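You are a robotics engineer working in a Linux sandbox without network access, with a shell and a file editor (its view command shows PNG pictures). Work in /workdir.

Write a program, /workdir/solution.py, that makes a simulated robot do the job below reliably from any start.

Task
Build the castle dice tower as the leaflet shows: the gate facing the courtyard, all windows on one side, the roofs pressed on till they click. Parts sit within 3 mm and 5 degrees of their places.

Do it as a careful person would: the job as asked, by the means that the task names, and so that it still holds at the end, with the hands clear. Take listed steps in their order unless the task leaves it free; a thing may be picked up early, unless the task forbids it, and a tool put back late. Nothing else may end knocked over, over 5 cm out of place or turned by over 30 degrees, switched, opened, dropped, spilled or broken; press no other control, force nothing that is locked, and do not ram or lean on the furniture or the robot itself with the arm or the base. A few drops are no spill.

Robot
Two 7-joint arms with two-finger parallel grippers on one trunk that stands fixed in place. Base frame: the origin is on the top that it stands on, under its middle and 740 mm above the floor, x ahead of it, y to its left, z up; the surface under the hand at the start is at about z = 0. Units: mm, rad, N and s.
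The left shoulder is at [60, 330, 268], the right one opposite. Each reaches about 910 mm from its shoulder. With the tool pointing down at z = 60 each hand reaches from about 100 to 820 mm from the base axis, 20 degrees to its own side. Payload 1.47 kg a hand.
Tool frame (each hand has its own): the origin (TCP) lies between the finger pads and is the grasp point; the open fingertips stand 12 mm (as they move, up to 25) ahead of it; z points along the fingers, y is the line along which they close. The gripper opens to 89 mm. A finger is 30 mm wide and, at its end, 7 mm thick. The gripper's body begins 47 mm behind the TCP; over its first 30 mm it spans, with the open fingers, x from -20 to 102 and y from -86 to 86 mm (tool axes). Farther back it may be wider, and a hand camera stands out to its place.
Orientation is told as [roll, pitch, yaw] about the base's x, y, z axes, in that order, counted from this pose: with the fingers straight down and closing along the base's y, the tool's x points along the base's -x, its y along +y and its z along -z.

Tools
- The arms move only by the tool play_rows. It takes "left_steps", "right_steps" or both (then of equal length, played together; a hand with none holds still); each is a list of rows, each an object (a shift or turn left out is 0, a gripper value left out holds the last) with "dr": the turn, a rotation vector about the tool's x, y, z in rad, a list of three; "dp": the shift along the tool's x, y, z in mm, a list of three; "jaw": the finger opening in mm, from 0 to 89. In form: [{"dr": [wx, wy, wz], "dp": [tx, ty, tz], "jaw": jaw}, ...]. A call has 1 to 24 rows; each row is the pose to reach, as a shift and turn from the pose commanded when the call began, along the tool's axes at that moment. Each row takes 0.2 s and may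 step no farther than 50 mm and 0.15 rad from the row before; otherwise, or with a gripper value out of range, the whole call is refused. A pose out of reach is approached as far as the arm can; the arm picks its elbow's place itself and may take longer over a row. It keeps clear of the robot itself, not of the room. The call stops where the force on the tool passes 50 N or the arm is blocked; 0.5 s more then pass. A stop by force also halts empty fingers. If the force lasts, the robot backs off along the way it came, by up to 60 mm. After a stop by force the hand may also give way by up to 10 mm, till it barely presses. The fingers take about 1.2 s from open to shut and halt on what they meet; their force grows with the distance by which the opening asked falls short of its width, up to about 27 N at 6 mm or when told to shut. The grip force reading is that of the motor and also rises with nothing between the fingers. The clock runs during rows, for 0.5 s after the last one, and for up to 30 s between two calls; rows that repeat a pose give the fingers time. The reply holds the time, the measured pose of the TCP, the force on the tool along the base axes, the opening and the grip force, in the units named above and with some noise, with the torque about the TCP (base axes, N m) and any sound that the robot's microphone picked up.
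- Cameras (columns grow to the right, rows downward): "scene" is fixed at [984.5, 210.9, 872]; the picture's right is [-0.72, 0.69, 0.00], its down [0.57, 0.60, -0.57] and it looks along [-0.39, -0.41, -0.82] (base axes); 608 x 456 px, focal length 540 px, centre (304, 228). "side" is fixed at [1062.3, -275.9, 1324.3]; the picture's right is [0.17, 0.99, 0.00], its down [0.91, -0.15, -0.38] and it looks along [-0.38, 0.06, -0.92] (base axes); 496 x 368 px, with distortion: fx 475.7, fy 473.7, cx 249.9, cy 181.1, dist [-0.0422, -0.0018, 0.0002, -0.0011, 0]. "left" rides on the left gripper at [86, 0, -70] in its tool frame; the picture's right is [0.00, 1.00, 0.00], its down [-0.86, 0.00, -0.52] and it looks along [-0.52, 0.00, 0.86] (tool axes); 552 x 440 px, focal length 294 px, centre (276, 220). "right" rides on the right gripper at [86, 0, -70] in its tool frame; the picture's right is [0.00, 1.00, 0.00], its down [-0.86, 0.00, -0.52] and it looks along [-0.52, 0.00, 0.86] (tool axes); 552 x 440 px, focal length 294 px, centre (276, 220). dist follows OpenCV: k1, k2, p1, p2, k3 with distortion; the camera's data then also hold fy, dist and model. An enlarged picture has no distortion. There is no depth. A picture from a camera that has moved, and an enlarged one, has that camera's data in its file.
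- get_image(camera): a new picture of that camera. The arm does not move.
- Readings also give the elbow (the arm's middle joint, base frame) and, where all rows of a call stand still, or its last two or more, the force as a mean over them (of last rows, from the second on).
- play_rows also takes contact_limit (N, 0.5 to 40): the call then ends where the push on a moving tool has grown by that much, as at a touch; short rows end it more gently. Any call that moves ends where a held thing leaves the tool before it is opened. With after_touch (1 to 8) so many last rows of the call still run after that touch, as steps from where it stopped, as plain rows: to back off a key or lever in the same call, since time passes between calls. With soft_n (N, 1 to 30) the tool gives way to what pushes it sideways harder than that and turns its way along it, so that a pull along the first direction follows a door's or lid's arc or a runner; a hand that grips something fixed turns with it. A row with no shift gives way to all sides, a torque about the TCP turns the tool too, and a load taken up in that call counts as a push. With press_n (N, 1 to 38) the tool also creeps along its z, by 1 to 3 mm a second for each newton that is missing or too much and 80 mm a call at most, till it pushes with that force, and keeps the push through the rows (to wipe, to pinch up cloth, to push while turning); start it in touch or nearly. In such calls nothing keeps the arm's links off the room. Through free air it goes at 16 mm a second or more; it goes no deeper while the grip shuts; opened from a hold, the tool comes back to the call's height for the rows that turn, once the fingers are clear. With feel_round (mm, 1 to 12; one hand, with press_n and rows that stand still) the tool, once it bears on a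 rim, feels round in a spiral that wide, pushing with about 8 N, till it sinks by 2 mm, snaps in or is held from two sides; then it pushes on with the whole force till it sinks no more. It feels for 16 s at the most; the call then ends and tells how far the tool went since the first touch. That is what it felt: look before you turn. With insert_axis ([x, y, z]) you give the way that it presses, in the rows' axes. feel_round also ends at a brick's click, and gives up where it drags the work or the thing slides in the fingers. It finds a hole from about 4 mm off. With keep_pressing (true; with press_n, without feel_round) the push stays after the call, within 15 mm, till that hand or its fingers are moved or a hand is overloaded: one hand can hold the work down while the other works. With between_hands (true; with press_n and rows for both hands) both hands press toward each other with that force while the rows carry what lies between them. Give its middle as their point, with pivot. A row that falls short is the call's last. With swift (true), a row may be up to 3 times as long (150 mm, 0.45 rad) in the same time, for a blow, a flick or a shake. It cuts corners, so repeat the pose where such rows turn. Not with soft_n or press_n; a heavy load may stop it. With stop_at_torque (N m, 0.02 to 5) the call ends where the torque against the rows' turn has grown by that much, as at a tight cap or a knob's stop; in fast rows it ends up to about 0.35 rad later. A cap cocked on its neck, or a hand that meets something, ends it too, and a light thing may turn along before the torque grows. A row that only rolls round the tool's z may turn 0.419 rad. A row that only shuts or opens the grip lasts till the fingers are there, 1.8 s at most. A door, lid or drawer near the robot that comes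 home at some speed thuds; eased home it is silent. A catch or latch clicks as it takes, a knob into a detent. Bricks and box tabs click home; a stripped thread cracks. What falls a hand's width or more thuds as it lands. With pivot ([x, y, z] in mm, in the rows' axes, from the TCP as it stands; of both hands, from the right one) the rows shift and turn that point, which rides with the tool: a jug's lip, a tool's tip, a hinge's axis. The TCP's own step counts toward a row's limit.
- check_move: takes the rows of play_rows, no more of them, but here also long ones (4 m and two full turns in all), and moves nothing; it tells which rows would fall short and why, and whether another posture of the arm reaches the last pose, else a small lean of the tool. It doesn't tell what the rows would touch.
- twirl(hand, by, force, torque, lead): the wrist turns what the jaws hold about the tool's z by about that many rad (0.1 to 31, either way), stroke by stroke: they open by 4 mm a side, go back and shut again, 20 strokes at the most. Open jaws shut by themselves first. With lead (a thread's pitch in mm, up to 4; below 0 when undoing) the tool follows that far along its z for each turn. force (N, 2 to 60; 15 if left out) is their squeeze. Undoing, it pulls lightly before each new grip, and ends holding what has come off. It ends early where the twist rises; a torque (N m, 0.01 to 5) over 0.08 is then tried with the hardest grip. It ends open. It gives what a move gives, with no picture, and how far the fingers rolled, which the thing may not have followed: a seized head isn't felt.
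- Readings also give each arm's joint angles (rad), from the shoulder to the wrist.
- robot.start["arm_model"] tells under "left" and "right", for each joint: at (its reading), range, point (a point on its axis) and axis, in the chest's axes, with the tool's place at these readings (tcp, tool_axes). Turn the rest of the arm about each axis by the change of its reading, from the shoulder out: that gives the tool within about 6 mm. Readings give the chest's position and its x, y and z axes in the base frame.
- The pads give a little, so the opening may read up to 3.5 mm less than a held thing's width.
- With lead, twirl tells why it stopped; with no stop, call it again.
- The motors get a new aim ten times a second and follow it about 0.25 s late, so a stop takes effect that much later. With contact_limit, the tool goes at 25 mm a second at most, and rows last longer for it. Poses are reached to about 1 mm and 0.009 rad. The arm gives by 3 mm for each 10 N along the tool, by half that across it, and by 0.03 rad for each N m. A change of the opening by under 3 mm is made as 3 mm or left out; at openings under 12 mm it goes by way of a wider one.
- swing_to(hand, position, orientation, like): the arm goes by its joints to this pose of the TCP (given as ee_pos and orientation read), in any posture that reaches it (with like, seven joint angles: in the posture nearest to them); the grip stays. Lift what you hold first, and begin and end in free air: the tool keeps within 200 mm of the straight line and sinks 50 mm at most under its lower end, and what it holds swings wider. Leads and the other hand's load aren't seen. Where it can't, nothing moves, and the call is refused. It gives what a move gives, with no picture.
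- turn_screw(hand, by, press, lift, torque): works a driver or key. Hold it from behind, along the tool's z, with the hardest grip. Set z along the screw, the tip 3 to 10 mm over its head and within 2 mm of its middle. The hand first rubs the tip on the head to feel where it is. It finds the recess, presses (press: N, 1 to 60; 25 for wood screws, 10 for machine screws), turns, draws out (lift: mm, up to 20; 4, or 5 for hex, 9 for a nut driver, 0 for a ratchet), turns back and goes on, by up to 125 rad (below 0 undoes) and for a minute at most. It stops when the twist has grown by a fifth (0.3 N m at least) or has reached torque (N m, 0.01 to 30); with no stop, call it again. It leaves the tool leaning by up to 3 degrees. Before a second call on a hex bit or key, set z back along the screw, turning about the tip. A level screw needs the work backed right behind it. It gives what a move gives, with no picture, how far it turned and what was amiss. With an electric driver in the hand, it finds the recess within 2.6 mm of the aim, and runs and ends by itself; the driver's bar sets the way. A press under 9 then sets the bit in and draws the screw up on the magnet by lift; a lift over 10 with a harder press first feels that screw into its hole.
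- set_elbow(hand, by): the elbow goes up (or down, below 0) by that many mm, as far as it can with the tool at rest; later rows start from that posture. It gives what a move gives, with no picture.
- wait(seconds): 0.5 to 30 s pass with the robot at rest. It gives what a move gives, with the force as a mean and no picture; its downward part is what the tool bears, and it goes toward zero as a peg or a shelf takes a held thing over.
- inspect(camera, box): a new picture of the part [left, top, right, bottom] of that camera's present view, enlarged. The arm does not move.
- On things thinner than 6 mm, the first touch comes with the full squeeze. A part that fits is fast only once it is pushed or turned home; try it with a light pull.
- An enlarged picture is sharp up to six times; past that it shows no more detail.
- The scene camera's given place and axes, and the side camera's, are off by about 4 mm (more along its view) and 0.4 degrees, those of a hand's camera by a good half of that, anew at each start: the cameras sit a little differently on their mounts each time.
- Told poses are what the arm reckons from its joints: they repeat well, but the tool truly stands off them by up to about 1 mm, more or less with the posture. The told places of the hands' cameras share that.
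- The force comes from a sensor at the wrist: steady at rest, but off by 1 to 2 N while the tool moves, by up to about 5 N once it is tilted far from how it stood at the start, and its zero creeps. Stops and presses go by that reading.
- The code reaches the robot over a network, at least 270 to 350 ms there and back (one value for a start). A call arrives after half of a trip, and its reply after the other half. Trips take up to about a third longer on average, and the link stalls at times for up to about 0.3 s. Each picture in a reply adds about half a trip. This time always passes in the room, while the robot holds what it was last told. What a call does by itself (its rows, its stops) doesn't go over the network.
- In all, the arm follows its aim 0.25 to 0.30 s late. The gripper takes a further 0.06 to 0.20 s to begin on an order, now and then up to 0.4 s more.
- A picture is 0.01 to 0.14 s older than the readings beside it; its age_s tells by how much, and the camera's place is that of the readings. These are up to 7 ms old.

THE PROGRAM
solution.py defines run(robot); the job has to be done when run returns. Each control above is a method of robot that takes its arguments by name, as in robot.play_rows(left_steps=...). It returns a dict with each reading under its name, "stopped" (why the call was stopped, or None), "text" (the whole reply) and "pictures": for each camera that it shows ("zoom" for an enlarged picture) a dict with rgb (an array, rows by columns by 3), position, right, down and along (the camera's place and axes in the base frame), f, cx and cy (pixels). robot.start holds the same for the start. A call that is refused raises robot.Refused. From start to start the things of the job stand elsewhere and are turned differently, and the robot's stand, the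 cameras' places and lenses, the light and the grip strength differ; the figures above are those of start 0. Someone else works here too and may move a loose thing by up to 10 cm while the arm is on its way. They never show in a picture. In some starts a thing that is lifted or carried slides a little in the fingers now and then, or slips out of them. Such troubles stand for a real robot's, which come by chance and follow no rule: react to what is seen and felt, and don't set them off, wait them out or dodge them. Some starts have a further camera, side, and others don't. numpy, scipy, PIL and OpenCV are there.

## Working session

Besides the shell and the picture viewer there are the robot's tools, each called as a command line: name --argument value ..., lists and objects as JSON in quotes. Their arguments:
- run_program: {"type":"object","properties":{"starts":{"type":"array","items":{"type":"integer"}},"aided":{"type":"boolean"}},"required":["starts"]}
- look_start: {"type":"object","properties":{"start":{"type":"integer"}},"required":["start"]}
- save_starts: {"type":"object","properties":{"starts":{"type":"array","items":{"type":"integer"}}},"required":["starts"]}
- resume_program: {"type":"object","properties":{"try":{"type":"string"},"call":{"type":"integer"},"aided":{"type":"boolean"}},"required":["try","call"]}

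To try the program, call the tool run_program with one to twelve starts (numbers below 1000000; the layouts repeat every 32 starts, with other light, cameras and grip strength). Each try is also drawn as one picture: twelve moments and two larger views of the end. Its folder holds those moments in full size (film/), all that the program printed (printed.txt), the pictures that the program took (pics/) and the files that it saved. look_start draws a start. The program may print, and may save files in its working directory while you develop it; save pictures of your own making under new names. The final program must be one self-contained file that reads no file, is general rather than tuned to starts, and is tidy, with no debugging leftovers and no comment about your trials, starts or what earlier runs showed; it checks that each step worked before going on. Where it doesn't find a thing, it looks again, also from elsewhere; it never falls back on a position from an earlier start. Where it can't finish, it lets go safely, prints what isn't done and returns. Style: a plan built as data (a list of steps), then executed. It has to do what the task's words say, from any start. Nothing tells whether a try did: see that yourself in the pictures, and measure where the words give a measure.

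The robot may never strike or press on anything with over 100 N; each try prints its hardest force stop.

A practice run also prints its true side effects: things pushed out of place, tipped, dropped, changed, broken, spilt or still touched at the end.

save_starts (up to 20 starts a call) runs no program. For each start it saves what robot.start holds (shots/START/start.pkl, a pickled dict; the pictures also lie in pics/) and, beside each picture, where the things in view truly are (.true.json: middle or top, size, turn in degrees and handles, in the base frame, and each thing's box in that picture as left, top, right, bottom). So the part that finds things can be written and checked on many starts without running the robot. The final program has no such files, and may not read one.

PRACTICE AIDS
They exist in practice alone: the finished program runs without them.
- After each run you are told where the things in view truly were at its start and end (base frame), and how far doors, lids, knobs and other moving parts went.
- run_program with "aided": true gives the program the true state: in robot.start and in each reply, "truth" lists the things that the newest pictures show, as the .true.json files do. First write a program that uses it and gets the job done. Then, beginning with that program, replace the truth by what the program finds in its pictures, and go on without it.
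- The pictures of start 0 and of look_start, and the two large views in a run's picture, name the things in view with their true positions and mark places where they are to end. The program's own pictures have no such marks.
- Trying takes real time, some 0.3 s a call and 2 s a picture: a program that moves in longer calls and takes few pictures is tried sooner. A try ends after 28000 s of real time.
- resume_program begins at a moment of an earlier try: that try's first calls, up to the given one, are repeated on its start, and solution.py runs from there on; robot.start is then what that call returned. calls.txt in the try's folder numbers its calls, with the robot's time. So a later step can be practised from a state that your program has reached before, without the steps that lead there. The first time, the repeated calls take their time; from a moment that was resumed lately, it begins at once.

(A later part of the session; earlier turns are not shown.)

```bash
cd /workdir && cat src/d_arm.py src/e_planner.py
```

```text
# ------------------------------------------------------------------ arms

TURN_STEP = 0.5 * DEG  # rows take effect in steps of this angle and of 1 mm
MOUNT = frame((86, 0, -70.5), pitch=-31.15 * DEG) @ frame(yaw=np.pi / 2)  # a hand's camera in the tool's frame


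def chain_of_balls(start, end, radius):
    """Rows [x, y, z, radius] of balls that fill a rod."""
    count = int(norm(np.subtract(end, start)) / radius) + 2
    return np.c_[np.linspace(start, end, count), np.full(count, radius)]


def carried(poses, balls):
    """The balls as each of the poses carries them."""
    centres = balls[:, :3] @ poses[:, :3, :3].transpose(0, 2, 1) + poses[:, None, :3, 3]
    return np.dstack([centres, np.broadcast_to(balls[:, 3], centres.shape[:2])])


@lru_cache(None)
def hand_balls(opening):
    """Balls in the tool's frame that fill the gripper and its camera."""
    y, tip = opening / 2, fingertip(opening)
    half = [(x, y + 3.5, tip - back, 3.5) for x in np.linspace(-12.5, 12.5, 6) for back in np.arange(3.5, 40, 5)]
    half += [(x, y + out, tip, 0) for x in (-16, 16) for out in (0, 7)]
    half += [(x, y + 8.5, tip - back, 5.5) for x in (-5, 5) for back in (17.5, 25, 33, 41)]
    half += [(x, y + out, tip - back, 13) for x in (-6, 6) for out, back in ((13, 50), (28, 60))]
    half += [(0, y / 2 + 32, -64, 19), (0, 24, -72, 27), (0, 14, -102, 40)]
    body = [(0, 0, -72, 27), (0, 0, -140, 42), (-45, 0, -100, 23), (93, 0, -81, 25), (65, 0, -112, 20)]
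    return np.r_[half, np.array(half) * (1, -1, 1, 1), body]


class Chain:
    """The joints of one arm; works on many postures at once."""

    def __init__(self, model, chest):
        self.limits = np.array(model["range"], float)
        undo, points, axes = chest, [], []
        for point, axis, reading in zip(model["point"], model["axis"], model["at"]):
            axis = np.array(axis) / norm(axis)
            points.append(apply(undo, point))
            axes.append(undo[:3, :3] @ axis)
            undo = undo @ frame(point) @ from_vector(np.r_[0, 0, 0, -reading * axis]) @ inv(frame(point))
        self.points, self.axes = np.array(points), np.array(axes)
        self.home = undo @ axes_pose(model["tcp"], model["tool_axes"])
        self.twists = np.zeros((7, 4, 4))
        self.twists[:, :3, :3] = [np.cross(np.eye(3), axis) for axis in axes]
        self.twists[:, :3, 3] = np.cross(points, axes)
        forearm = points[4] + axes[4] * ((points[3] - points[4]) @ axes[4])
        bend = points[6] - 97 * self.home[:3, 2]
        self.balls = [(1, chain_of_balls((points[0] + points[2]) / 2, points[2], 75)),
                      (3, chain_of_balls(points[3], forearm, 62)),
                      (4, chain_of_balls(forearm, points[4], 55)),
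                      (5, chain_of_balls(points[5], bend, 55)),
                      (5, chain_of_balls(bend, points[6], 45))]

    def links(self, joints):
        angles = np.atleast_2d(joints)[..., None, None]
        links = np.eye(4) + np.sin(angles) * self.twists + (1 - np.cos(angles)) * (self.twists @ self.twists)
        for k in range(1, 7):
            links[:, k] = links[:, k - 1] @ links[:, k]
        return links

    def tools(self, joints):
        return self.links(joints)[:, 6] @ self.home

    def body(self, joints):
        links = self.links(joints)
        return np.concatenate([carried(links[:, k], balls) for k, balls in self.balls], axis=1)

    def solve(self, tools, seed=None):
        """Elbow-up postures for these poses of the tool, and which of them are usable."""
        def turn_left(now):
            return Rotation.from_matrix(tools[:, :3, :3] @ now[:, :3, :3].transpose(0, 2, 1)).as_rotvec()

        joints = np.tile([0, 0.4, 0, 1.7, 0, 1.04, 0] if seed is None else seed, (len(tools), 1)).astype(float)
        if seed is None:
            wrist = tools[:, :3, 3] - 247 * tools[:, :3, 2] - self.points[0]
            joints[:, 0] = np.arctan2(wrist[:, 1], wrist[:, 0]) * self.axes[0, 2]
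            left = self.tools(joints)[:, :3, :3].transpose(0, 2, 1) @ tools[:, :3, :3]
            roll = np.arctan2(left[:, 1, 0] - left[:, 0, 1], left[:, 0, 0] + left[:, 1, 1])
            joints[:, 6] = roll * (self.axes[6] @ self.home[:3, 2])
        free = [0, 1, 3, 4, 5, 6]
        for _ in range(20):
            links = self.links(joints)
            now = links[:, 6] @ self.home
            error = np.c_[tools[:, :3, 3] - now[:, :3, 3], 200 * turn_left(now)]
            if np.abs(error).max() < 0.05:
                break
            axes = np.einsum("nkij,kj->nki", links[..., :3, :3], self.axes)
            points = np.einsum("nkij,kj->nki", links[..., :3, :3], self.points) + links[..., :3, 3]
            gain = np.dstack([np.cross(axes, now[:, None, :3, 3] - points), 200 * axes])[:, free]
            step = np.linalg.solve(gain @ gain.transpose(0, 2, 1) + 25 * np.eye(6), gain @ error[..., None])[..., 0]
            joints[:, free] += step / np.maximum(1, np.abs(step).max(1, keepdims=True) / 0.4)
        if seed is None:
            joints[:, 6] = (joints[:, 6] + np.pi) % (2 * np.pi) - np.pi
        usable = ((joints > self.limits[:, 0] + 0.2) & (joints < self.limits[:, 1] - 0.2)).all(1)
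        return joints, usable & (norm(error, axis=1) < 0.5) & (np.abs(joints[:, 3] - 1.8) < 1.05) & (np.abs(joints[:, 5]) > 0.25)


class Arm:
    """One arm with its gripper and camera. Both arms share the dict of the newest readings."""

    def __init__(self, robot, side, readings):
        self.robot, self.side, self.readings = robot, side, readings
        self.chain = Chain(robot.start["arm_model"][side], axes_pose(readings["chest position"], readings["chest axes"]))
        picture = robot.start["pictures"][side]
        mount = calibrate(picture, self.opening, MOUNT)
        self.mount = mount.pose if mount.quality > 0.6 else inv(self.tool) @ camera_pose(picture)
        self.lens = View(picture, self.tool @ self.mount)
        self.rest = frame((330, np.sign(self.chain.points[0, 1]) * 500, 330), np.pi) @ DOWN
        self.settled = True
        self.load = self.grip = None

    @property
    def tool(self):
        return frame(self.readings[f"{self.side}_ee_pos"], *self.readings[f"{self.side}_orientation"][::-1]) @ DOWN

    @property
    def joints(self):
        return np.array(self.readings[f"{self.side}_joint angles"], float)

    @property
    def opening(self):
        return self.readings[f"{self.side}_opening"]

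    def note(self, reply, may_stop=False):
        self.readings.update(reply)
        self.settled = False
        if self.load:
            self.load.pose = self.tool @ inv(self.grip.hold)
            if abs(self.opening - self.grip.width) > 2.5:
                raise Slipped(f"the {self.load.kind} slipped out of the fingers")
        if reply["stopped"] and not may_stop:
            raise Trouble(f"the {self.side} arm was stopped: {reply['stopped']}")
        return reply

    def play(self, rows, **options):
        return self.note(self.robot.play_rows(**{f"{self.side}_steps": rows}, **options), "contact_limit" in options)

    def jaw(self, opening):
        self.play([{"jaw": float(np.clip(opening, 0, 89))}])

    def glide(self, goal, pace=35.0, point=(0, 0, 0), jaw=None, **options):
        """Goes straight to the goal at `pace` mm a row; `point`, in the tool's frame, arrives most exactly."""
        move = inv(self.tool) @ goal
        wanted = to_vector(move)[3:]
        turns = (np.round(wanted / TURN_STEP) + list(product((-1, 0, 1), (-1, 0, 1), (0,)))) * TURN_STEP
        shifts = apply(move, point) - Rotation.from_rotvec(turns).apply(np.array(point, float))
        best = np.argmin(norm(shifts - np.round(shifts), axis=1) ** 2 + (30 * norm(turns - wanted, axis=1)) ** 2)
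        shift, turn = np.round(shifts[best]), turns[best]
        count = int(np.clip(np.ceil(max(norm(shift) / pace, norm(turn) / 0.13)), 1, 22))
        shares = np.minimum(np.arange(1, count + 3) / count, 1)
        rows = [{"dp": (share * shift).tolist(), "dr": (share * turn).tolist()} for share in shares]
        if jaw is not None:
            rows[0]["jaw"] = float(np.clip(jaw, 0, 89))
        return self.play(rows, **options)

    def swing(self, goal, joints):
        orientation = Rotation.from_matrix((goal @ DOWN)[:3, :3]).as_euler("xyz")
        return self.note(self.robot.swing_to(hand=self.side, position=goal[:3, 3].tolist(),
                                             orientation=orientation.tolist(), like=joints.tolist()))

    def look(self, points=None):
        """A picture from the hand's camera at rest, enlarged round the points."""
        if not self.settled:
            self.note(self.robot.wait(seconds=0.5))
            self.settled = True
        self.lens.pose = self.tool @ self.mount
        if points is None:
            picture = self.robot.get_image(camera=self.side)["pictures"][self.side]
        else:
            picture = self.robot.inspect(camera=self.side, box=self.lens.box_round(points))["pictures"]["zoom"]
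        return View(picture, self.lens.pose, self.lens.mat)


# ------------------------------------------------------------------ planning of grips and ways

HOVER = 55.0  # height from which a hand goes straight down to a part
RELEASE = 4.0  # how far each finger opens to let go


def clearance(balls, solids):
    """For each set of balls, how far it keeps off the table and the solids, up to 30 mm."""
    centres, radii = balls[..., :3], balls[..., 3]
    gaps = np.minimum(centres[..., 2] - radii, 30.0)
    low, high = (centres - radii[..., None]).min(1), (centres + radii[..., None]).max(1)
    for shape, pose in solids:
        corners = apply(pose, shape.corners)
        first, last = corners.min(0) - 30, corners.max(0) + 30
        sets = np.flatnonzero(((high > first) & (low < last)).all(1))
        reach = radii[sets, :, None]
        row, column = np.nonzero(((centres[sets] + reach > first) & (centres[sets] - reach < last)).all(2))
        near = sets[row], column
        if len(row):
            gaps[near] = np.minimum(gaps[near], shape.distance(apply(inv(pose), centres[near])) - radii[near])
    return gaps.min(1)


def posture_costs(arm, tools, opening, solids, least=1.0):
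    """How awkward each pose of the tool is to come straight down to; infinite where that cannot be done."""
    costs = np.full(len(tools), np.inf)
    wrists = tools[:, :3, 3] - 247 * tools[:, :3, 2]
    left = np.flatnonzero((np.abs(tools[:, 2, 1]) < 0.25) & (wrists[:, 2] > 70)
                          & (norm(wrists - arm.chain.points[0], axis=1) < 730))
    if len(left):
        joints, usable = arm.chain.solve(tools[left])
        above, also = arm.chain.solve(frame(HOVER * UP) @ tools[left])
        keep = usable & also & (np.abs(above - joints).max(1) < 0.6)
        left, joints = left[keep], joints[keep]
    if len(left):
        gap = clearance(carried(tools[left], hand_balls(opening)), solids)
        room = clearance(arm.chain.body(joints), solids)
        strain = ramp(np.abs(joints[:, 6]), 2.0, 3.0) + ramp(joints[:, 3], 1.2, 0.7) + ramp(np.abs(joints[:, 5]), 0.6, 0.2)
        cost = 0.5 * strain + 0.5 * ramp(gap, 5, 0) + ramp(room, 30, 0) + 0.1 * np.abs(joints[:, 4])
        costs[left] = np.where((gap > least) & (room > 0), cost, np.inf)
    return costs


@dataclass(frozen=True, eq=False)
class Grip:
    hold: np.ndarray  # the tool in the part's frame
    width: float
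    slack: float  # the room for each finger as it comes down
    cost: float


@lru_cache(None)
def grips(shape):
    """The ways to hold a part, the plainest first."""
    found = []
    for pinch, width, depths, offsets, cost in shape.pinches:
        for angle, flip, depth, offset, slack in product(np.arange(-120, 121, 7.5), (0, np.pi), depths, offsets, (6, 3)):
            hold = pinch @ frame(pitch=angle * DEG) @ frame(yaw=flip) @ DOWN
            hold = hold @ frame((offset, 0, depth - fingertip(width)))
            extra = abs(angle) / 30 + abs(offset) / 12 + 0.2 * (depth != depths[0]) + 0.4 * (slack < 6)
            found.append(Grip(hold, width, slack, cost + extra))
    return sorted(found, key=lambda grip: grip.cost)


def equal_turns(shape):
    """The turns about its z that leave a part as it was."""
    count = 1 if shape.ramp is not None else shape.turns or 24
    return [frame(yaw=2 * np.pi * k / count) for k in range(count)]


def grip_costs(arm, some, poses, solids, letting_go):
    """Posture costs for each of some grips at each pose of the part."""
    costs = np.zeros((len(some), len(poses)))
    openings = np.array([grip.width + 2 * (RELEASE if letting_go else grip.slack) for grip in some])
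    for opening in np.unique(openings):
        holds = np.array([grip.hold for grip, wide in zip(some, openings) if wide == opening])
        tools = (np.array(poses) @ holds[:, None]).reshape(-1, 4, 4)
        costs[openings == opening] = posture_costs(arm, tools, opening, solids).reshape(len(holds), -1)
    return costs


@dataclass
class Transfer:
    cost: float
    arm: Arm
    grip: Grip
    source: np.ndarray
    goal: int  # which of the goals


def best_transfer(arms, shape, pose, goals, solids, extra):
    """The best way to bring a part to one of the goals in one grip, or None.

    `extra(arm, tools)` gives further costs for the tool's poses at the goals.
    """
    sources = [pose @ turn for turn in equal_turns(shape)]
    level = [grip for grip in grips(shape)
             if any(abs(tool[2, 1]) < 0.25 and tool[2, 2] < -0.4 for tool in np.array(sources) @ grip.hold)
             and any(abs(tool[2, 1]) < 0.25 for tool in np.array(goals) @ grip.hold)]
    best, done = None, 0
    while done < len(level) and not (best and best.cost < level[done].cost + 0.6):
        some = level[done:2 * done + 4]
        done += len(some)
        for arm in arms:
            taking = grip_costs(arm, some, sources, solids, False)
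            able = np.flatnonzero(np.isfinite(taking.min(1)))
            for k, placing in zip(able, grip_costs(arm, [some[k] for k in able], goals, solids, True)):
                placing = placing + extra(arm, np.array(goals) @ some[k].hold)
                cost = some[k].cost + taking[k].min() + placing.min()
                if cost < (best.cost if best else np.inf):
                    best = Transfer(cost, arm, some[k], sources[taking[k].argmin()], placing.argmin())
    return best


def routes(arm, goal, solids):
    """Clear ways to the goal, short ones first: how far to rise, and the postures to swing through."""
    balls = hand_balls(round(arm.opening))
    if arm.load:
        points = np.concatenate([np.linspace(*edge, 4) for edge in arm.load.shape.edges])
        balls = np.r_[balls, np.c_[apply(inv(arm.grip.hold), points), np.zeros(len(points))]]
    heights = np.array([0, 30, 60, 100, 150])
    lifts = np.array([frame(height * UP) for height in heights])
    starts, can_start = arm.chain.solve(lifts @ arm.tool, arm.joints)
    ends, can_end = arm.chain.solve(lifts @ goal)
    can_start[0] = True
    options = product(np.flatnonzero(can_start), np.flatnonzero(can_end), (0, 0.15, 0.35, 0.6))
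    for a, b, back in sorted(options, key=lambda o: heights[o[0]] + heights[o[1]] + 500 * o[2] + 60 * bool(o[2])):
        between = (starts[a] + ends[b]) / 2 - back * np.array([0, 1, 0, -0.5, 0, -0.5, 0])
        stops = [starts[a]] + [between] * bool(back) + [ends[b]]
        for first, last in zip(stops, stops[1:]):
            joints = np.linspace(first, last, int(np.abs(last - first).max() / 0.06) + 3)
            tools = arm.chain.tools(joints)
            off_line = tools[:, :3, 3] - np.linspace(tools[0, :3, 3], tools[-1, :3, 3], len(tools))
            if (norm(off_line, axis=1).max() > 170 or tools[:, 2, 3].min() < tools[[0, -1], 2, 3].min() - 35
                    or clearance(carried(tools, balls), solids).min() < 14
                    or clearance(arm.chain.body(joints), solids).min() < 0):
                break
        else:
            yield heights[a], stops[1:]
```

```bash
cd /workdir && cat src/f_table.py dev/load.py dev/views.py tmp/s1.py tmp/v1.py
```

```text
# ------------------------------------------------------------------ what is on the table

GROUNDS = {"courtyard": COURT_TOP, "orange tray": TRAY_FLOOR, "white tray": TRAY_FLOOR}
OVERVIEW = 285.0  # the tool's height for a look over the table
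SURE = 0.55  # the quality from which a thing counts as seen


@dataclass(eq=False)
class Thing:
    kind: str
    pose: np.ndarray
    seat: np.ndarray = None  # its place in the courtyard's frame, once it is built in

    @property
    def shape(self):
        return SHAPES[self.kind]

    @property
    def middle(self):
        return apply(self.pose, self.shape.middle)

    def surroundings(self, margin):
        corners = apply(self.pose, self.shape.corners)
        return np.concatenate([corners + step for step in margin * np.r_[np.eye(3)[:2], -np.eye(3)[:2]]])


class Table:
    """Keeps track of the things on the table and moves the arms among them."""

    def __init__(self, robot, stock):
        self.robot, self.stock = robot, stock
        readings = dict(robot.start)
        self.arms = [Arm(robot, side, readings) for side in ("left", "right")]
        self.things, self.fixtures = [], [(stand_shape(), np.eye(4))]

    def all(self, kind):
        return [thing for thing in self.things if thing.kind == kind]

    def missing(self):
        return [kind for kind, count in self.stock.items() if len(self.all(kind)) < count]

    def solids(self, *but):
        return [(thing.shape, thing.pose) for thing in self.things if thing not in but] + self.fixtures

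    def occluders(self, arm, *but):
        return self.solids(*but) + [(fingers_shape(round(arm.opening)), arm.tool)]

    def ground(self, point):
        """The level of what a loose part would stand on at the point."""
        for kind, level in GROUNDS.items():
            for thing in self.all(kind):
                if (np.abs(apply(inv(thing.pose), point)[:2]) < thing.shape.corners[:, :2].max(0)).all():
                    return level
        return 0.0

    def relocate(self, thing, pose):
        """Notes a thing's new pose; what is built on the courtyard goes with it."""
        if thing.kind == "courtyard":
            for part in self.things:
                if part.seat is not None and part is not thing:
                    part.pose = pose @ inv(thing.pose) @ part.pose
        thing.pose = pose

    # ---- getting about

    def travel(self, arm, goal):
        for other in self.arms:
            if other is not arm and apart(other.tool, other.rest) > 30:
                self.move(other, other.rest)
        self.move(arm, goal)

    def move(self, arm, goal):
        if norm(arm.tool[:3, 3] - goal[:3, 3]) < 4 and angle_between(arm.tool, goal) < 0.1:
            return
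        base = arm.tool
        for rise, postures in routes(arm, goal, self.solids(arm.load)):
            try:
                if abs(base[2, 3] + rise - arm.tool[2, 3]) > 5 and apart(arm.tool, base) < 5:
                    arm.glide(shifted(base, rise * UP))
                for joints in postures:
                    arm.swing(arm.chain.tools(joints)[0], joints)
            except self.robot.Refused:
                if apart(arm.tool, base) < 5:
                    continue
                break
            if norm(arm.tool[:3, 3] - goal[:3, 3]) > 4:
                arm.glide(goal)
            return
        raise Trouble(f"the {arm.side} arm finds no clear way")

    def hover_over(self, point, height, arms=None):
        """Brings a hand above the point, with its camera looking down on it; gives that arm, or None."""
        options = []
        for arm in arms or self.arms:
            shoulder = arm.chain.points[0]
            outward = np.arctan2(*(point - shoulder)[1::-1])
            turns, tilts = np.array(list(product(np.arange(-90, 91, 30) * DEG, (0, 0.25, 0.5)))).T
            tools = np.array([frame((*point[:2], 0), outward, -tilt) @ frame(height * UP, np.pi + turn) @ DOWN
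                              for turn, tilt in zip(turns, tilts)])
            costs = posture_costs(arm, tools, 89, self.solids(arm.load), least=20) + np.abs(turns) + 4 * tilts
            options.append((costs.min() + norm(point - arm.tool[:3, 3]) / 300, tools[costs.argmin()], arm))
        cost, tool, arm = min(options, key=lambda option: option[0])
        if np.isfinite(cost):
            self.travel(arm, tool)
            return arm
        return None

    # ---- finding things

    def candidates(self, view, kind, others, count=6):
        """What may be a thing of this kind in the view, in any of the ways it can lie."""
        shape = SHAPES[kind]
        ground = (lambda point: 0.0) if kind in GROUNDS else self.ground
        found = [result for rest in shape.rests for result in search(view, shape, rest, ground, others, count)]
        return sorted(found, key=lambda result: -result.quality)

    def is_free(self, thing):
        """Whether nothing known already takes up the thing's room."""
        points = apply(thing.pose, [(solid.mean(0) + corner) / 2 for solid in thing.shape.solids for corner in solid])
        return all(other.shape.distance(apply(inv(other.pose), points)).min() > -1 for other in self.things
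                   if other is not thing and other.kind not in GROUNDS)

    def take_stock(self, view, others, kinds):
        """Adds the missing things of these kinds that the view shows, the clearest first."""
        found = [(result.quality, Thing(kind, result.pose)) for kind in kinds if kind in self.missing()
                 for result in self.candidates(view, kind, others, 4 + 2 * self.stock[kind])]
        for quality, thing in sorted(found, key=lambda pair: -pair[0]):
            if quality > SURE and thing.kind in self.missing() and self.is_free(thing):
                self.things.append(thing)
                if thing.shape.ramp is not None and lean(thing.pose) < 0.1:
                    thing.pose = storey_turn(view, thing.shape, thing.pose, others)[0]
import glob,pickle,json,sys,time
G={}
def load(parts=None):
    src=''.join(open(f).read() for f in sorted(glob.glob('/workdir/src/*.py')) if parts is None or f.split('/')[-1][0] in parts)
    open('/workdir/tmp/_all.py','w').write(src)
    sys.path.insert(0,'/workdir/tmp')
    import importlib; return importlib.import_module('_all')
def truth(s):
    T=[]
    for f in glob.glob(f'/workdir/shots/{s%32}/pics/*.true.json'):
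        for t in json.load(open(f))['things']:
            if not any(u['name']==t['name'] and u['centre']==t['centre'] for u in T): T.append(t)
    return T
def start(s): return pickle.load(open(f'/workdir/shots/{s}/start.pkl','rb'))
def draw(view,items,im=None,gamma=.8):
    import cv2,numpy as np
    if im is None: im=(255*(view.rgb[...,::-1]/255.)**gamma).astype('u1').copy()
    for it in items:
        shape,pose=it[:2]; others=it[2] if len(it)>2 else ()
        _,px,_=view.edge_points(shape,pose,others)
        for u in px: cv2.circle(im,tuple(np.round(u*16).astype(int)),13,(0,255,0) if len(it)<4 else it[3],-1,cv2.LINE_AA,4)
    return im
def sheet(ims,n,out,size=None):
    import cv2,numpy as np
    size=size or ims[0].shape[1::-1]
    ims=[cv2.resize(i,size,interpolation=cv2.INTER_AREA) for i in ims]
    while len(ims)%n: ims.append(ims[0]*0)
    cv2.imwrite(out,np.vstack([np.hstack(ims[i:i+n]) for i in range(0,len(ims),n)]))
import pickle,cv2,numpy as np
def view_of(M,e):
    return M.View(dict(f=e['f'],cx=e['cx'],cy=e['cy'],rgb=cv2.imdecode(e['png'],1)),e['pose'],e['mat'])
KIND={'courtyard':'courtyard','gatehouse':'gatehouse','beige':'beige storey','purple':'purple storey','crown':'crown','long':'long rampart','short':'short rampart','pillar':'pillar','red':'red pennant','yellow':'yellow pennant','roof':'roof'}
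def kind_of(t): return [v for k,v in KIND.items() if k in t['name'].split()][0]
def true_pose(M,t):
    k=kind_of(t); sh=M.SHAPES[k]; yaw=np.radians(t['yaw'])
    if k=='short rampart': yaw+=np.pi/2
    rot=M.frame(yaw=yaw)
    if t['tilt']>20: rot=M.frame(yaw=yaw)@M.frame(pitch=np.radians(t['tilt']))
    return M.shifted(rot,np.array(t['centre'])-M.apply(rot,sh.middle))


def run(robot):
    import pickle
    table = Table(robot, {})
    scene = View(robot.start["pictures"]["scene"])
    log = []
    for kind in GROUNDS:
        r = table.candidates(scene, kind, [], 4)[0]
        table.things.append(Thing(kind, r.pose))
    court = table.things[0]
    leaf = find_leaflet([scene] + [a.lens for a in table.arms], court.middle)
    table.things.append(Thing("leaflet", leaf.pose))
    def keep(tag, arm, view):
        log.append(dict(tag=tag, side=arm.side, pose=view.pose, f=view.f, cx=view.centre[0] + .5, cy=view.centre[1] + .5,
                        png=cv2.imencode('.png', view.rgb)[1], mat=view.mat, tool=arm.tool, opening=arm.opening))
    for thing in table.things[:3]:
        arm = table.hover_over(thing.middle, OVERVIEW)
        print(thing.kind, arm.side, arm.readings['t'], arm.joints)
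        keep('full ' + thing.kind, arm, arm.look())
        keep('zoom ' + thing.kind, arm, arm.look(thing.surroundings(25)))
    pickle.dump(dict(log=log, things=[(t.kind, t.pose) for t in table.things]), open('log.pkl', 'wb'))
import sys; sys.path.insert(0,'dev')
from load import *; from views import *
M=load('abcdef'); globals().update({k:v for k,v in vars(M).items() if not k.startswith('__')})
np.set_printoptions(precision=1,suppress=True,linewidth=200)
STOCK={'gatehouse':1,'beige storey':1,'purple storey':1,'crown':1,'long rampart':2,'short rampart':1,'pillar':2,'roof':4,'red pennant':1,'yellow pennant':1}
ims=[]
for d in sys.argv[1:]:
    s=int(d.split('start')[1]); D=pickle.load(open(d+'/log.pkl','rb')); T=truth(s)
    tb=Table.__new__(Table); tb.stock=STOCK; tb.fixtures=[]; tb.things=[Thing(k,p) for k,p in D['things']]
    for e in D['log']:
        if not e['tag'].startswith('zoom'): continue
        v=view_of(M,e); kind=e['tag'][5:]; th=tb.all(kind)[0]
        fing=[(fingers_shape(round(e['opening'])),e['tool'])]
        c=tb.candidates(v,kind,fing,4)
        print(s,kind,[(round(r.quality,2),r.pose[:2,3],round(heading(r.pose)/DEG,1)) for r in c[:3]], th.pose[:2,3])
        if c and c[0].quality>.4: th.pose=c[0].pose
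        if kind=='courtyard':
            print('    truth',[(t['centre'],t['yaw']) for t in T if 'court' in t['name']]); continue
        others=tb.solids()+fing; items=[]
        for k in STOCK:
            t0=time.time(); C=tb.candidates(v,k,others,4+2*STOCK[k]); dt=time.time()-t0
            tr=[t for t in T if kind_of(t)==k and v.inside(v.project(t['centre']))]
            txt=[]; used=set()
            for t in tr:
                near=[r for r in C if norm(apply(r.pose,SHAPES[k].middle)[:2]-t['centre'][:2])<7]
                if not near: txt.append('MISSED'); continue
                r=near[0]; lz=lean(r.pose)/DEG
                txt.append(f"{r.quality:.2f}{apply(r.pose,SHAPES[k].middle)-t['centre']}"+('' if abs(lz-t['tilt'])<5 else f'LEAN{lz:.0f}'))
                pose=r.pose
                if SHAPES[k].ramp is not None:
                    pose,lead=storey_turn(v,SHAPES[k],r.pose,others); txt.append(f"turn {heading(pose)/DEG-t['yaw']:.0f} lead {lead:.2f}")
                items.append((SHAPES[k],pose))
                for q in near[1:]:
                    if abs(lean(q.pose)-lean(r.pose))>.2: txt.append(f'(alt {q.quality:.2f})'); break
            bad=[r for r in C if all(norm(apply(r.pose,SHAPES[k].middle)[:2]-t['centre'][:2])>=7 for t in tr)]
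            if tr or (bad and bad[0].quality>.4): print('   ',k,f'{dt:.1f}s',*txt,'| false',*[f'{r.quality:.2f}' for r in bad[:2]])
            if bad and bad[0].quality>.5: items.append((SHAPES[k],bad[0].pose,(),(0,0,255)))
        ims.append(draw(v,items))
sheet(ims,3,'tmp/a.png',(552,440))
```

```bash
cd /workdir && cat tmp/e2.py tmp/e1.py; cat shots/0/pics/000_scene.true.json | head -c 3000; ls runs; ls runs/010_start0
```

```text
def H(h): return rz(np.radians(h))@np.diag([1.,-1,-1])
def tip(o): return 12+np.sqrt(55**2-(o/2-9)**2)-42.04
def run(robot):
    a=A(robot); h='right'
    def look():
        r=robot.get_image(camera='side'); return r['truth']
    T=robot.start['truth']
    g=lambda n,T=T:[t for t in T if n in t['name']]
    def say(tag,ref,R0):
        r=a.r; p,R=pose(r,h)
        extra=[l for l in r['text'].split('\n') if not l.startswith(('left_','right_','chest','t:','right joints','left joints'))]
        print('  ',tag,'t',r['t'],'d',np.round(p-ref,2),'rot',np.round(np.degrees(Rot.from_matrix(R@R0.T).as_rotvec()),2),'F',r[h+'_wrist_force'],r.get(h+'_mean force'),'M',r[h+'_moment'],r[h+'_opening'],extra)
    def rows(p,R,n,hold=2,rnd=True):
        p0,R0=pose(a.r,h)
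        dp=R0.T@(np.array(p,float)-p0); dr=Rot.from_matrix(R0.T@R).as_rotvec()
        if rnd: dp=np.round(dp); q=np.radians(.5); dr=np.round(dr/q)*q
        return [dict(dp=list(dp*min(1,(i+1)/n)),dr=list(dr*min(1,(i+1)/n))) for i in range(n+hold)]
    def play(rr,**kw): a.r=robot.play_rows(**{h+'_steps':rr},**kw)
    def go(p,R,jaw=None,**kw):
        p0,R0=pose(a.r,h)
        n=int(max(1,np.ceil(np.linalg.norm(p-p0)/35),np.ceil(Rot.from_matrix(R0.T@R).magnitude()/.14)))
        rr=rows(p,R,n)
        if jaw is not None: rr[0]['jaw']=jaw
        play(rr,**kw)
    def move(name,src,hs,width,height,depth,host,xy,dh,zrim,tilt,half,off=(0,0),delta=2.,zt=0):
        print('=====',name)
        src=np.array(src[:2]+[0.]); z=4+height-depth+tip(width); L=z-4
        a.swing(h,src+[0,0,z+60],H(hs))
        go(src+[0,0,z+60],H(hs),jaw=min(89,width+18))
        go(src+[0,0,z],H(hs))
        play([dict(jaw=0)])
        go(src+[0,0,z+max(zrim,zt)+50],H(hs))
        TT=look(); c=g('courtyard',TT)[0]; cy=c['yaw']; C=np.array(c['centre'][:2]+[0])
        print('court',C,cy)
        dst=C+rz(np.radians(cy))@[xy[0],xy[1],0]+[off[0],off[1],zrim]
        R0=H(cy+dh); ref=dst+[0,0,L]
        Y=rz(np.radians(cy+dh))
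        tl=Y@Rot.from_rotvec(np.radians([-tilt[1],tilt[0],0])).as_matrix()@Y.T   # leans toward +x,+y of Y
        R1=tl@R0
        start=dst+tl@[0,0,L]-Y@[delta,delta,0]*(1 if any(tilt) else 0)
        a.swing(h,start+[0,0,45],R1)
        go(start+[0,0,8],R1); go(start+[0,0,8],R1); say('above',ref,R0)
        ref1=dst+tl@[0,0,L]
        play(rows(start+[0,0,-9],R1,16,0),contact_limit=2); say('touch',ref1,R0)
        if any(tilt):
            s=R1.T@Y@[2*delta,2*delta,0]; s[2]=0
            for k in range(4):
                play([dict(dp=[0,0,0])]*1+[dict(dp=list(np.round(s/4)))]*5,press_n=3); say('slide',ref1,R0)
                if (pose(a.r,h)[0]-ref1)[2]<-3: break
            p,R=pose(a.r,h)
            dr=Rot.from_matrix(R.T@R0).as_rotvec()
            play([dict(dr=list(dr*min(1,(i+1)/6))) for i in range(10)],press_n=4,pivot=[0,0,float(L)]); say('upright',ref,R0)
        elif 'roof' in name:
            play([dict(dp=[0,0,0])]*8,press_n=8); say('press8',ref,R0)
            play([dict(dp=[0,0,0])]*8,press_n=16); say('press16',ref,R0)
            play([dict(dp=[0,0,0])]*8,press_n=28); say('press28',ref,R0)
        else:
            play(rows(start+[0,0,-20],R1,16,0),contact_limit=3); say('deep',ref1,R0)
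        play([dict(jaw=min(89,width+10))]); say('open',ref,R0)
        p,R=pose(a.r,h)
        go(p+[0,0,70],R); say('up',ref+[0,0,70],R0)
    a.swing('left',[300,400,300],H(90))
    P=sorted(g('pillar'),key=lambda t:t['centre'][1])
    move('pillar',P[0]['centre'],0,20,44,14,0,(81,-36),-90,14,(4,4),9,(1,0))
    move('pillar',P[1]['centre'],0,20,44,14,0,(81,36),-90,14,(4,4),9,zt=20)
    L=sorted(g('long'),key=lambda t:t['centre'][0])
    move('long',L[0]['centre'],90,4.5,34,16,0,(19,-36),0,14,(1.5,4),0,zt=30)
    G=g('gatehouse')[0]
    move('gate',G['centre'],G['yaw']-90,56,60,18,0,(-64,0),-90,14,(2,2),0,zt=40)
    G=g('beige')[0]
    move('beige',G['centre'],G['yaw']-90,56,48,18,0,(-64,0),-90,68,(2,2),0)
    G=g('purple')[0]
    move('purple',G['centre'],G['yaw']-90,56,48,18,0,(-64,0),-90,110,(2,2),0)
    G=g('crown')[0]
    move('crown',G['centre'],G['yaw']-90,56,22,13,0,(-64,0),-90,152,(2,2),0)
    G=[t for t in g('roof') if t['tilt']==0 and t['centre'][1]<50][0]
    move('roof',G['centre'],0,21,26,24,0,(-64+22,22),-90,146+40,(0,0),0)
    G=g('red')[0]
    move('red',G['centre'],90,4.5,52,16,0,(81,-36),0,52,(0,0),0,zt=60)
    a.swing(h,[400,-500,350],H(0))
    a.zoom('scene',[556,-203,90],150)
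def H(h): return rz(np.radians(h))@np.diag([1.,-1,-1])
def tip(o): return 12+np.sqrt(55**2-(o/2-9)**2)-42.04
def run(robot):
    a=A(robot); T=robot.start['truth']
    g=lambda n:[t for t in T if n in t['name']]
    c=g('courtyard')[0]; cy=c['yaw']; C=np.array(c['centre'][:2]+[0])
    def at(x,y): return C+rz(np.radians(cy))@[x,y,0]
    def move(h,src,hs,width,height,depth,dst,hd,zrim,off=(0,0),press=10,feel=3,zt=160):
        src=np.array(src[:2]+[0.]); z=4+height-depth+tip(width)
        a.swing(h,src+[0,0,z+60],H(hs))
        a.go(h,src+[0,0,z+60],H(hs),jaw=min(89,width+18))
        a.go(h,src+[0,0,z],H(hs))
        a.r=robot.play_rows(**{h+'_steps':[dict(jaw=0)]}); print(a.r['text'])
        a.go(h,src+[0,0,z+zrim+50],H(hs))
        dst=dst+[off[0],off[1],0]
        a.swing(h,dst+[0,0,z-4+zrim+50],H(hd))
        a.go(h,dst+[0,0,z-4+zrim+3],H(hd))
        a.r=robot.play_rows(**{h+'_steps':[dict(dp=[0,0,0])]*2},press_n=press,feel_round=feel); print('FEEL',a.r['text'])
        p,R=pose(a.r,h); print('RESULT',p-dst-[0,0,z-4+zrim])
        a.r=robot.play_rows(**{h+'_steps':[dict(jaw=min(89,width+14))]})
        a.go(h,p+[0,0,70],R)
    a.swing('left',[300,400,300],H(90))
    P=sorted(g('pillar'),key=lambda t:t['centre'][1])
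    move('right',P[0]['centre'],0,20,44,14,at(81,-36),cy-90,14,(1,-1))
    move('right',P[1]['centre'],0,20,44,14,at(81,36),cy-90,14,(0,0))
    L=sorted(g('long'),key=lambda t:t['centre'][0])
    move('right',L[0]['centre'],90,4.5,34,16,at(19,-36),cy,14,(1,1))
    G=g('gatehouse')[0]
    move('right',G['centre'],G['yaw']-90,56,60,18,at(-64,0),cy-90,14,(1,-1))
    G=g('beige')[0]
    move('right',G['centre'],G['yaw']-90,56,48,18,at(-64,0),cy-90,68,(1,1))
    a.zoom('scene',at(0,0)+[0,0,40],150)
{"time_s": 0.0, "things": [{"name": "castle courtyard", "centre": [556.0, -203.0, 7.0], "size": [204.0, 104.0, 14.0], "yaw": 81.0, "tilt": 0, "foot_top_z": [0.0, 14.0], "box": [264, 187, 367, 286]}, {"name": "grey gatehouse", "centre": [491.0, -430.0, 34.0], "size": [56.0, 56.0, 60.0], "yaw": 92.0, "tilt": 0, "foot_top_z": [4.0, 64.0], "box": [242, 122, 280, 167]}, {"name": "beige storey", "centre": [614.0, -546.0, 28.0], "size": [56.0, 56.0, 48.0], "yaw": 92.0, "tilt": 0, "foot_top_z": [4.0, 52.0], "box": [162, 126, 202, 167]}, {"name": "purple storey", "centre": [611.0, -426.0, 28.0], "size": [56.0, 56.0, 48.0], "yaw": 92.0, "tilt": 0, "foot_top_z": [4.0, 52.0], "box": [198, 156, 239, 198]}, {"name": "battlement crown", "centre": [494.0, -550.0, 24.0], "size": [60.0, 60.0, 40.0], "yaw": 92.0, "tilt": 0, "foot_top_z": [4.0, 44.0], "box": [207, 103, 244, 138]}, {"name": "long rampart", "centre": [650.0, 50.0, 21.0], "size": [96.0, 5.0, 34.0], "yaw": 90.0, "tilt": 0, "foot_top_z": [4.0, 38.0], "box": [357, 327, 404, 375]}, {"name": "long rampart", "centre": [595.0, 50.0, 21.0], "size": [96.0, 5.0, 34.0], "yaw": 90.0, "tilt": 0, "foot_top_z": [4.0, 38.0], "box": [378, 307, 426, 353]}, {"name": "short rampart", "centre": [650.0, 170.0, 21.0], "size": [5.0, 46.0, 34.0], "yaw": 180.0, "tilt":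 0, "foot_top_z": [4.0, 38.0], "box": [423, 389, 451, 418]}, {"name": "corner pillar", "centre": [465.0, 0.0, 26.0], "size": [20.0, 20.0, 44.0], "yaw": 90.0, "tilt": 0, "foot_top_z": [4.0, 48.0], "box": [418, 253, 437, 277]}, {"name": "red pennant", "centre": [465.0, 125.0, 30.0], "size": [24.0, 5.0, 52.0], "yaw": 90.0, "tilt": 2, "foot_top_z": [3.0, 56.0], "box": [475, 298, 494, 312]}, {"name": "corner pillar", "centre": [465.0, 55.0, 26.0], "size": [20.0, 20.0, 44.0], "yaw": 90.0, "tilt": 0, "foot_top_z": [4.0, 48.0], "box": [441, 271, 462, 296]}, {"name": "yellow pennant", "centre": [465.0, 190.0, 30.0], "size": [24.0, 5.0, 52.0], "yaw": 90.0, "tilt": 2, "foot_top_z": [3.0, 56.0], "box": [507, 323, 527, 338]}, {"name": "blue turret roof", "centre": [533.0, 5.0, 17.0], "size": [21.0, 21.0, 26.0], "yaw": 90.0, "tilt": 0, "foot_top_z": [4.0, 30.0], "box": [397, 288, 409, 301]}, {"name": "blue turret roof", "centre": [511.0, 48.0, 11.0], "size": [21.0, 21.0, 26.0], "yaw": -99.0, "tilt": 117, "foot_top_z": [-6.0, 28.0], "box": [423, 296, 439, 308]}, {"name": "blue turret roof", "centre": [542.0, 94.0, 11.0], "size": [21.0, 21.0, 26.0], "yaw": -59.0, "tilt": 117, "foot_top_z": [-6.0, 28.0], "box": [433, 322, 449, 335]}, {"name": "blue turret roof", "centre": [533.0, 170.0, 17.0], "size": [21.0, 21.0, 26.0], "yaw": 90.0, "tilt": 0, "foot_top_z": [4.0, 30.0], "box": [471, 351, 485, 364]}]}002_start1
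004_start2
005_start2
006_start0
007_start2
008_start2
009_start0
010_start0
011_start0
012_start1
012_start10
012_start14
012_start25
012_start3
012_start9
calls.txt
film
film.png
pics
printed.txt
solution.py
```

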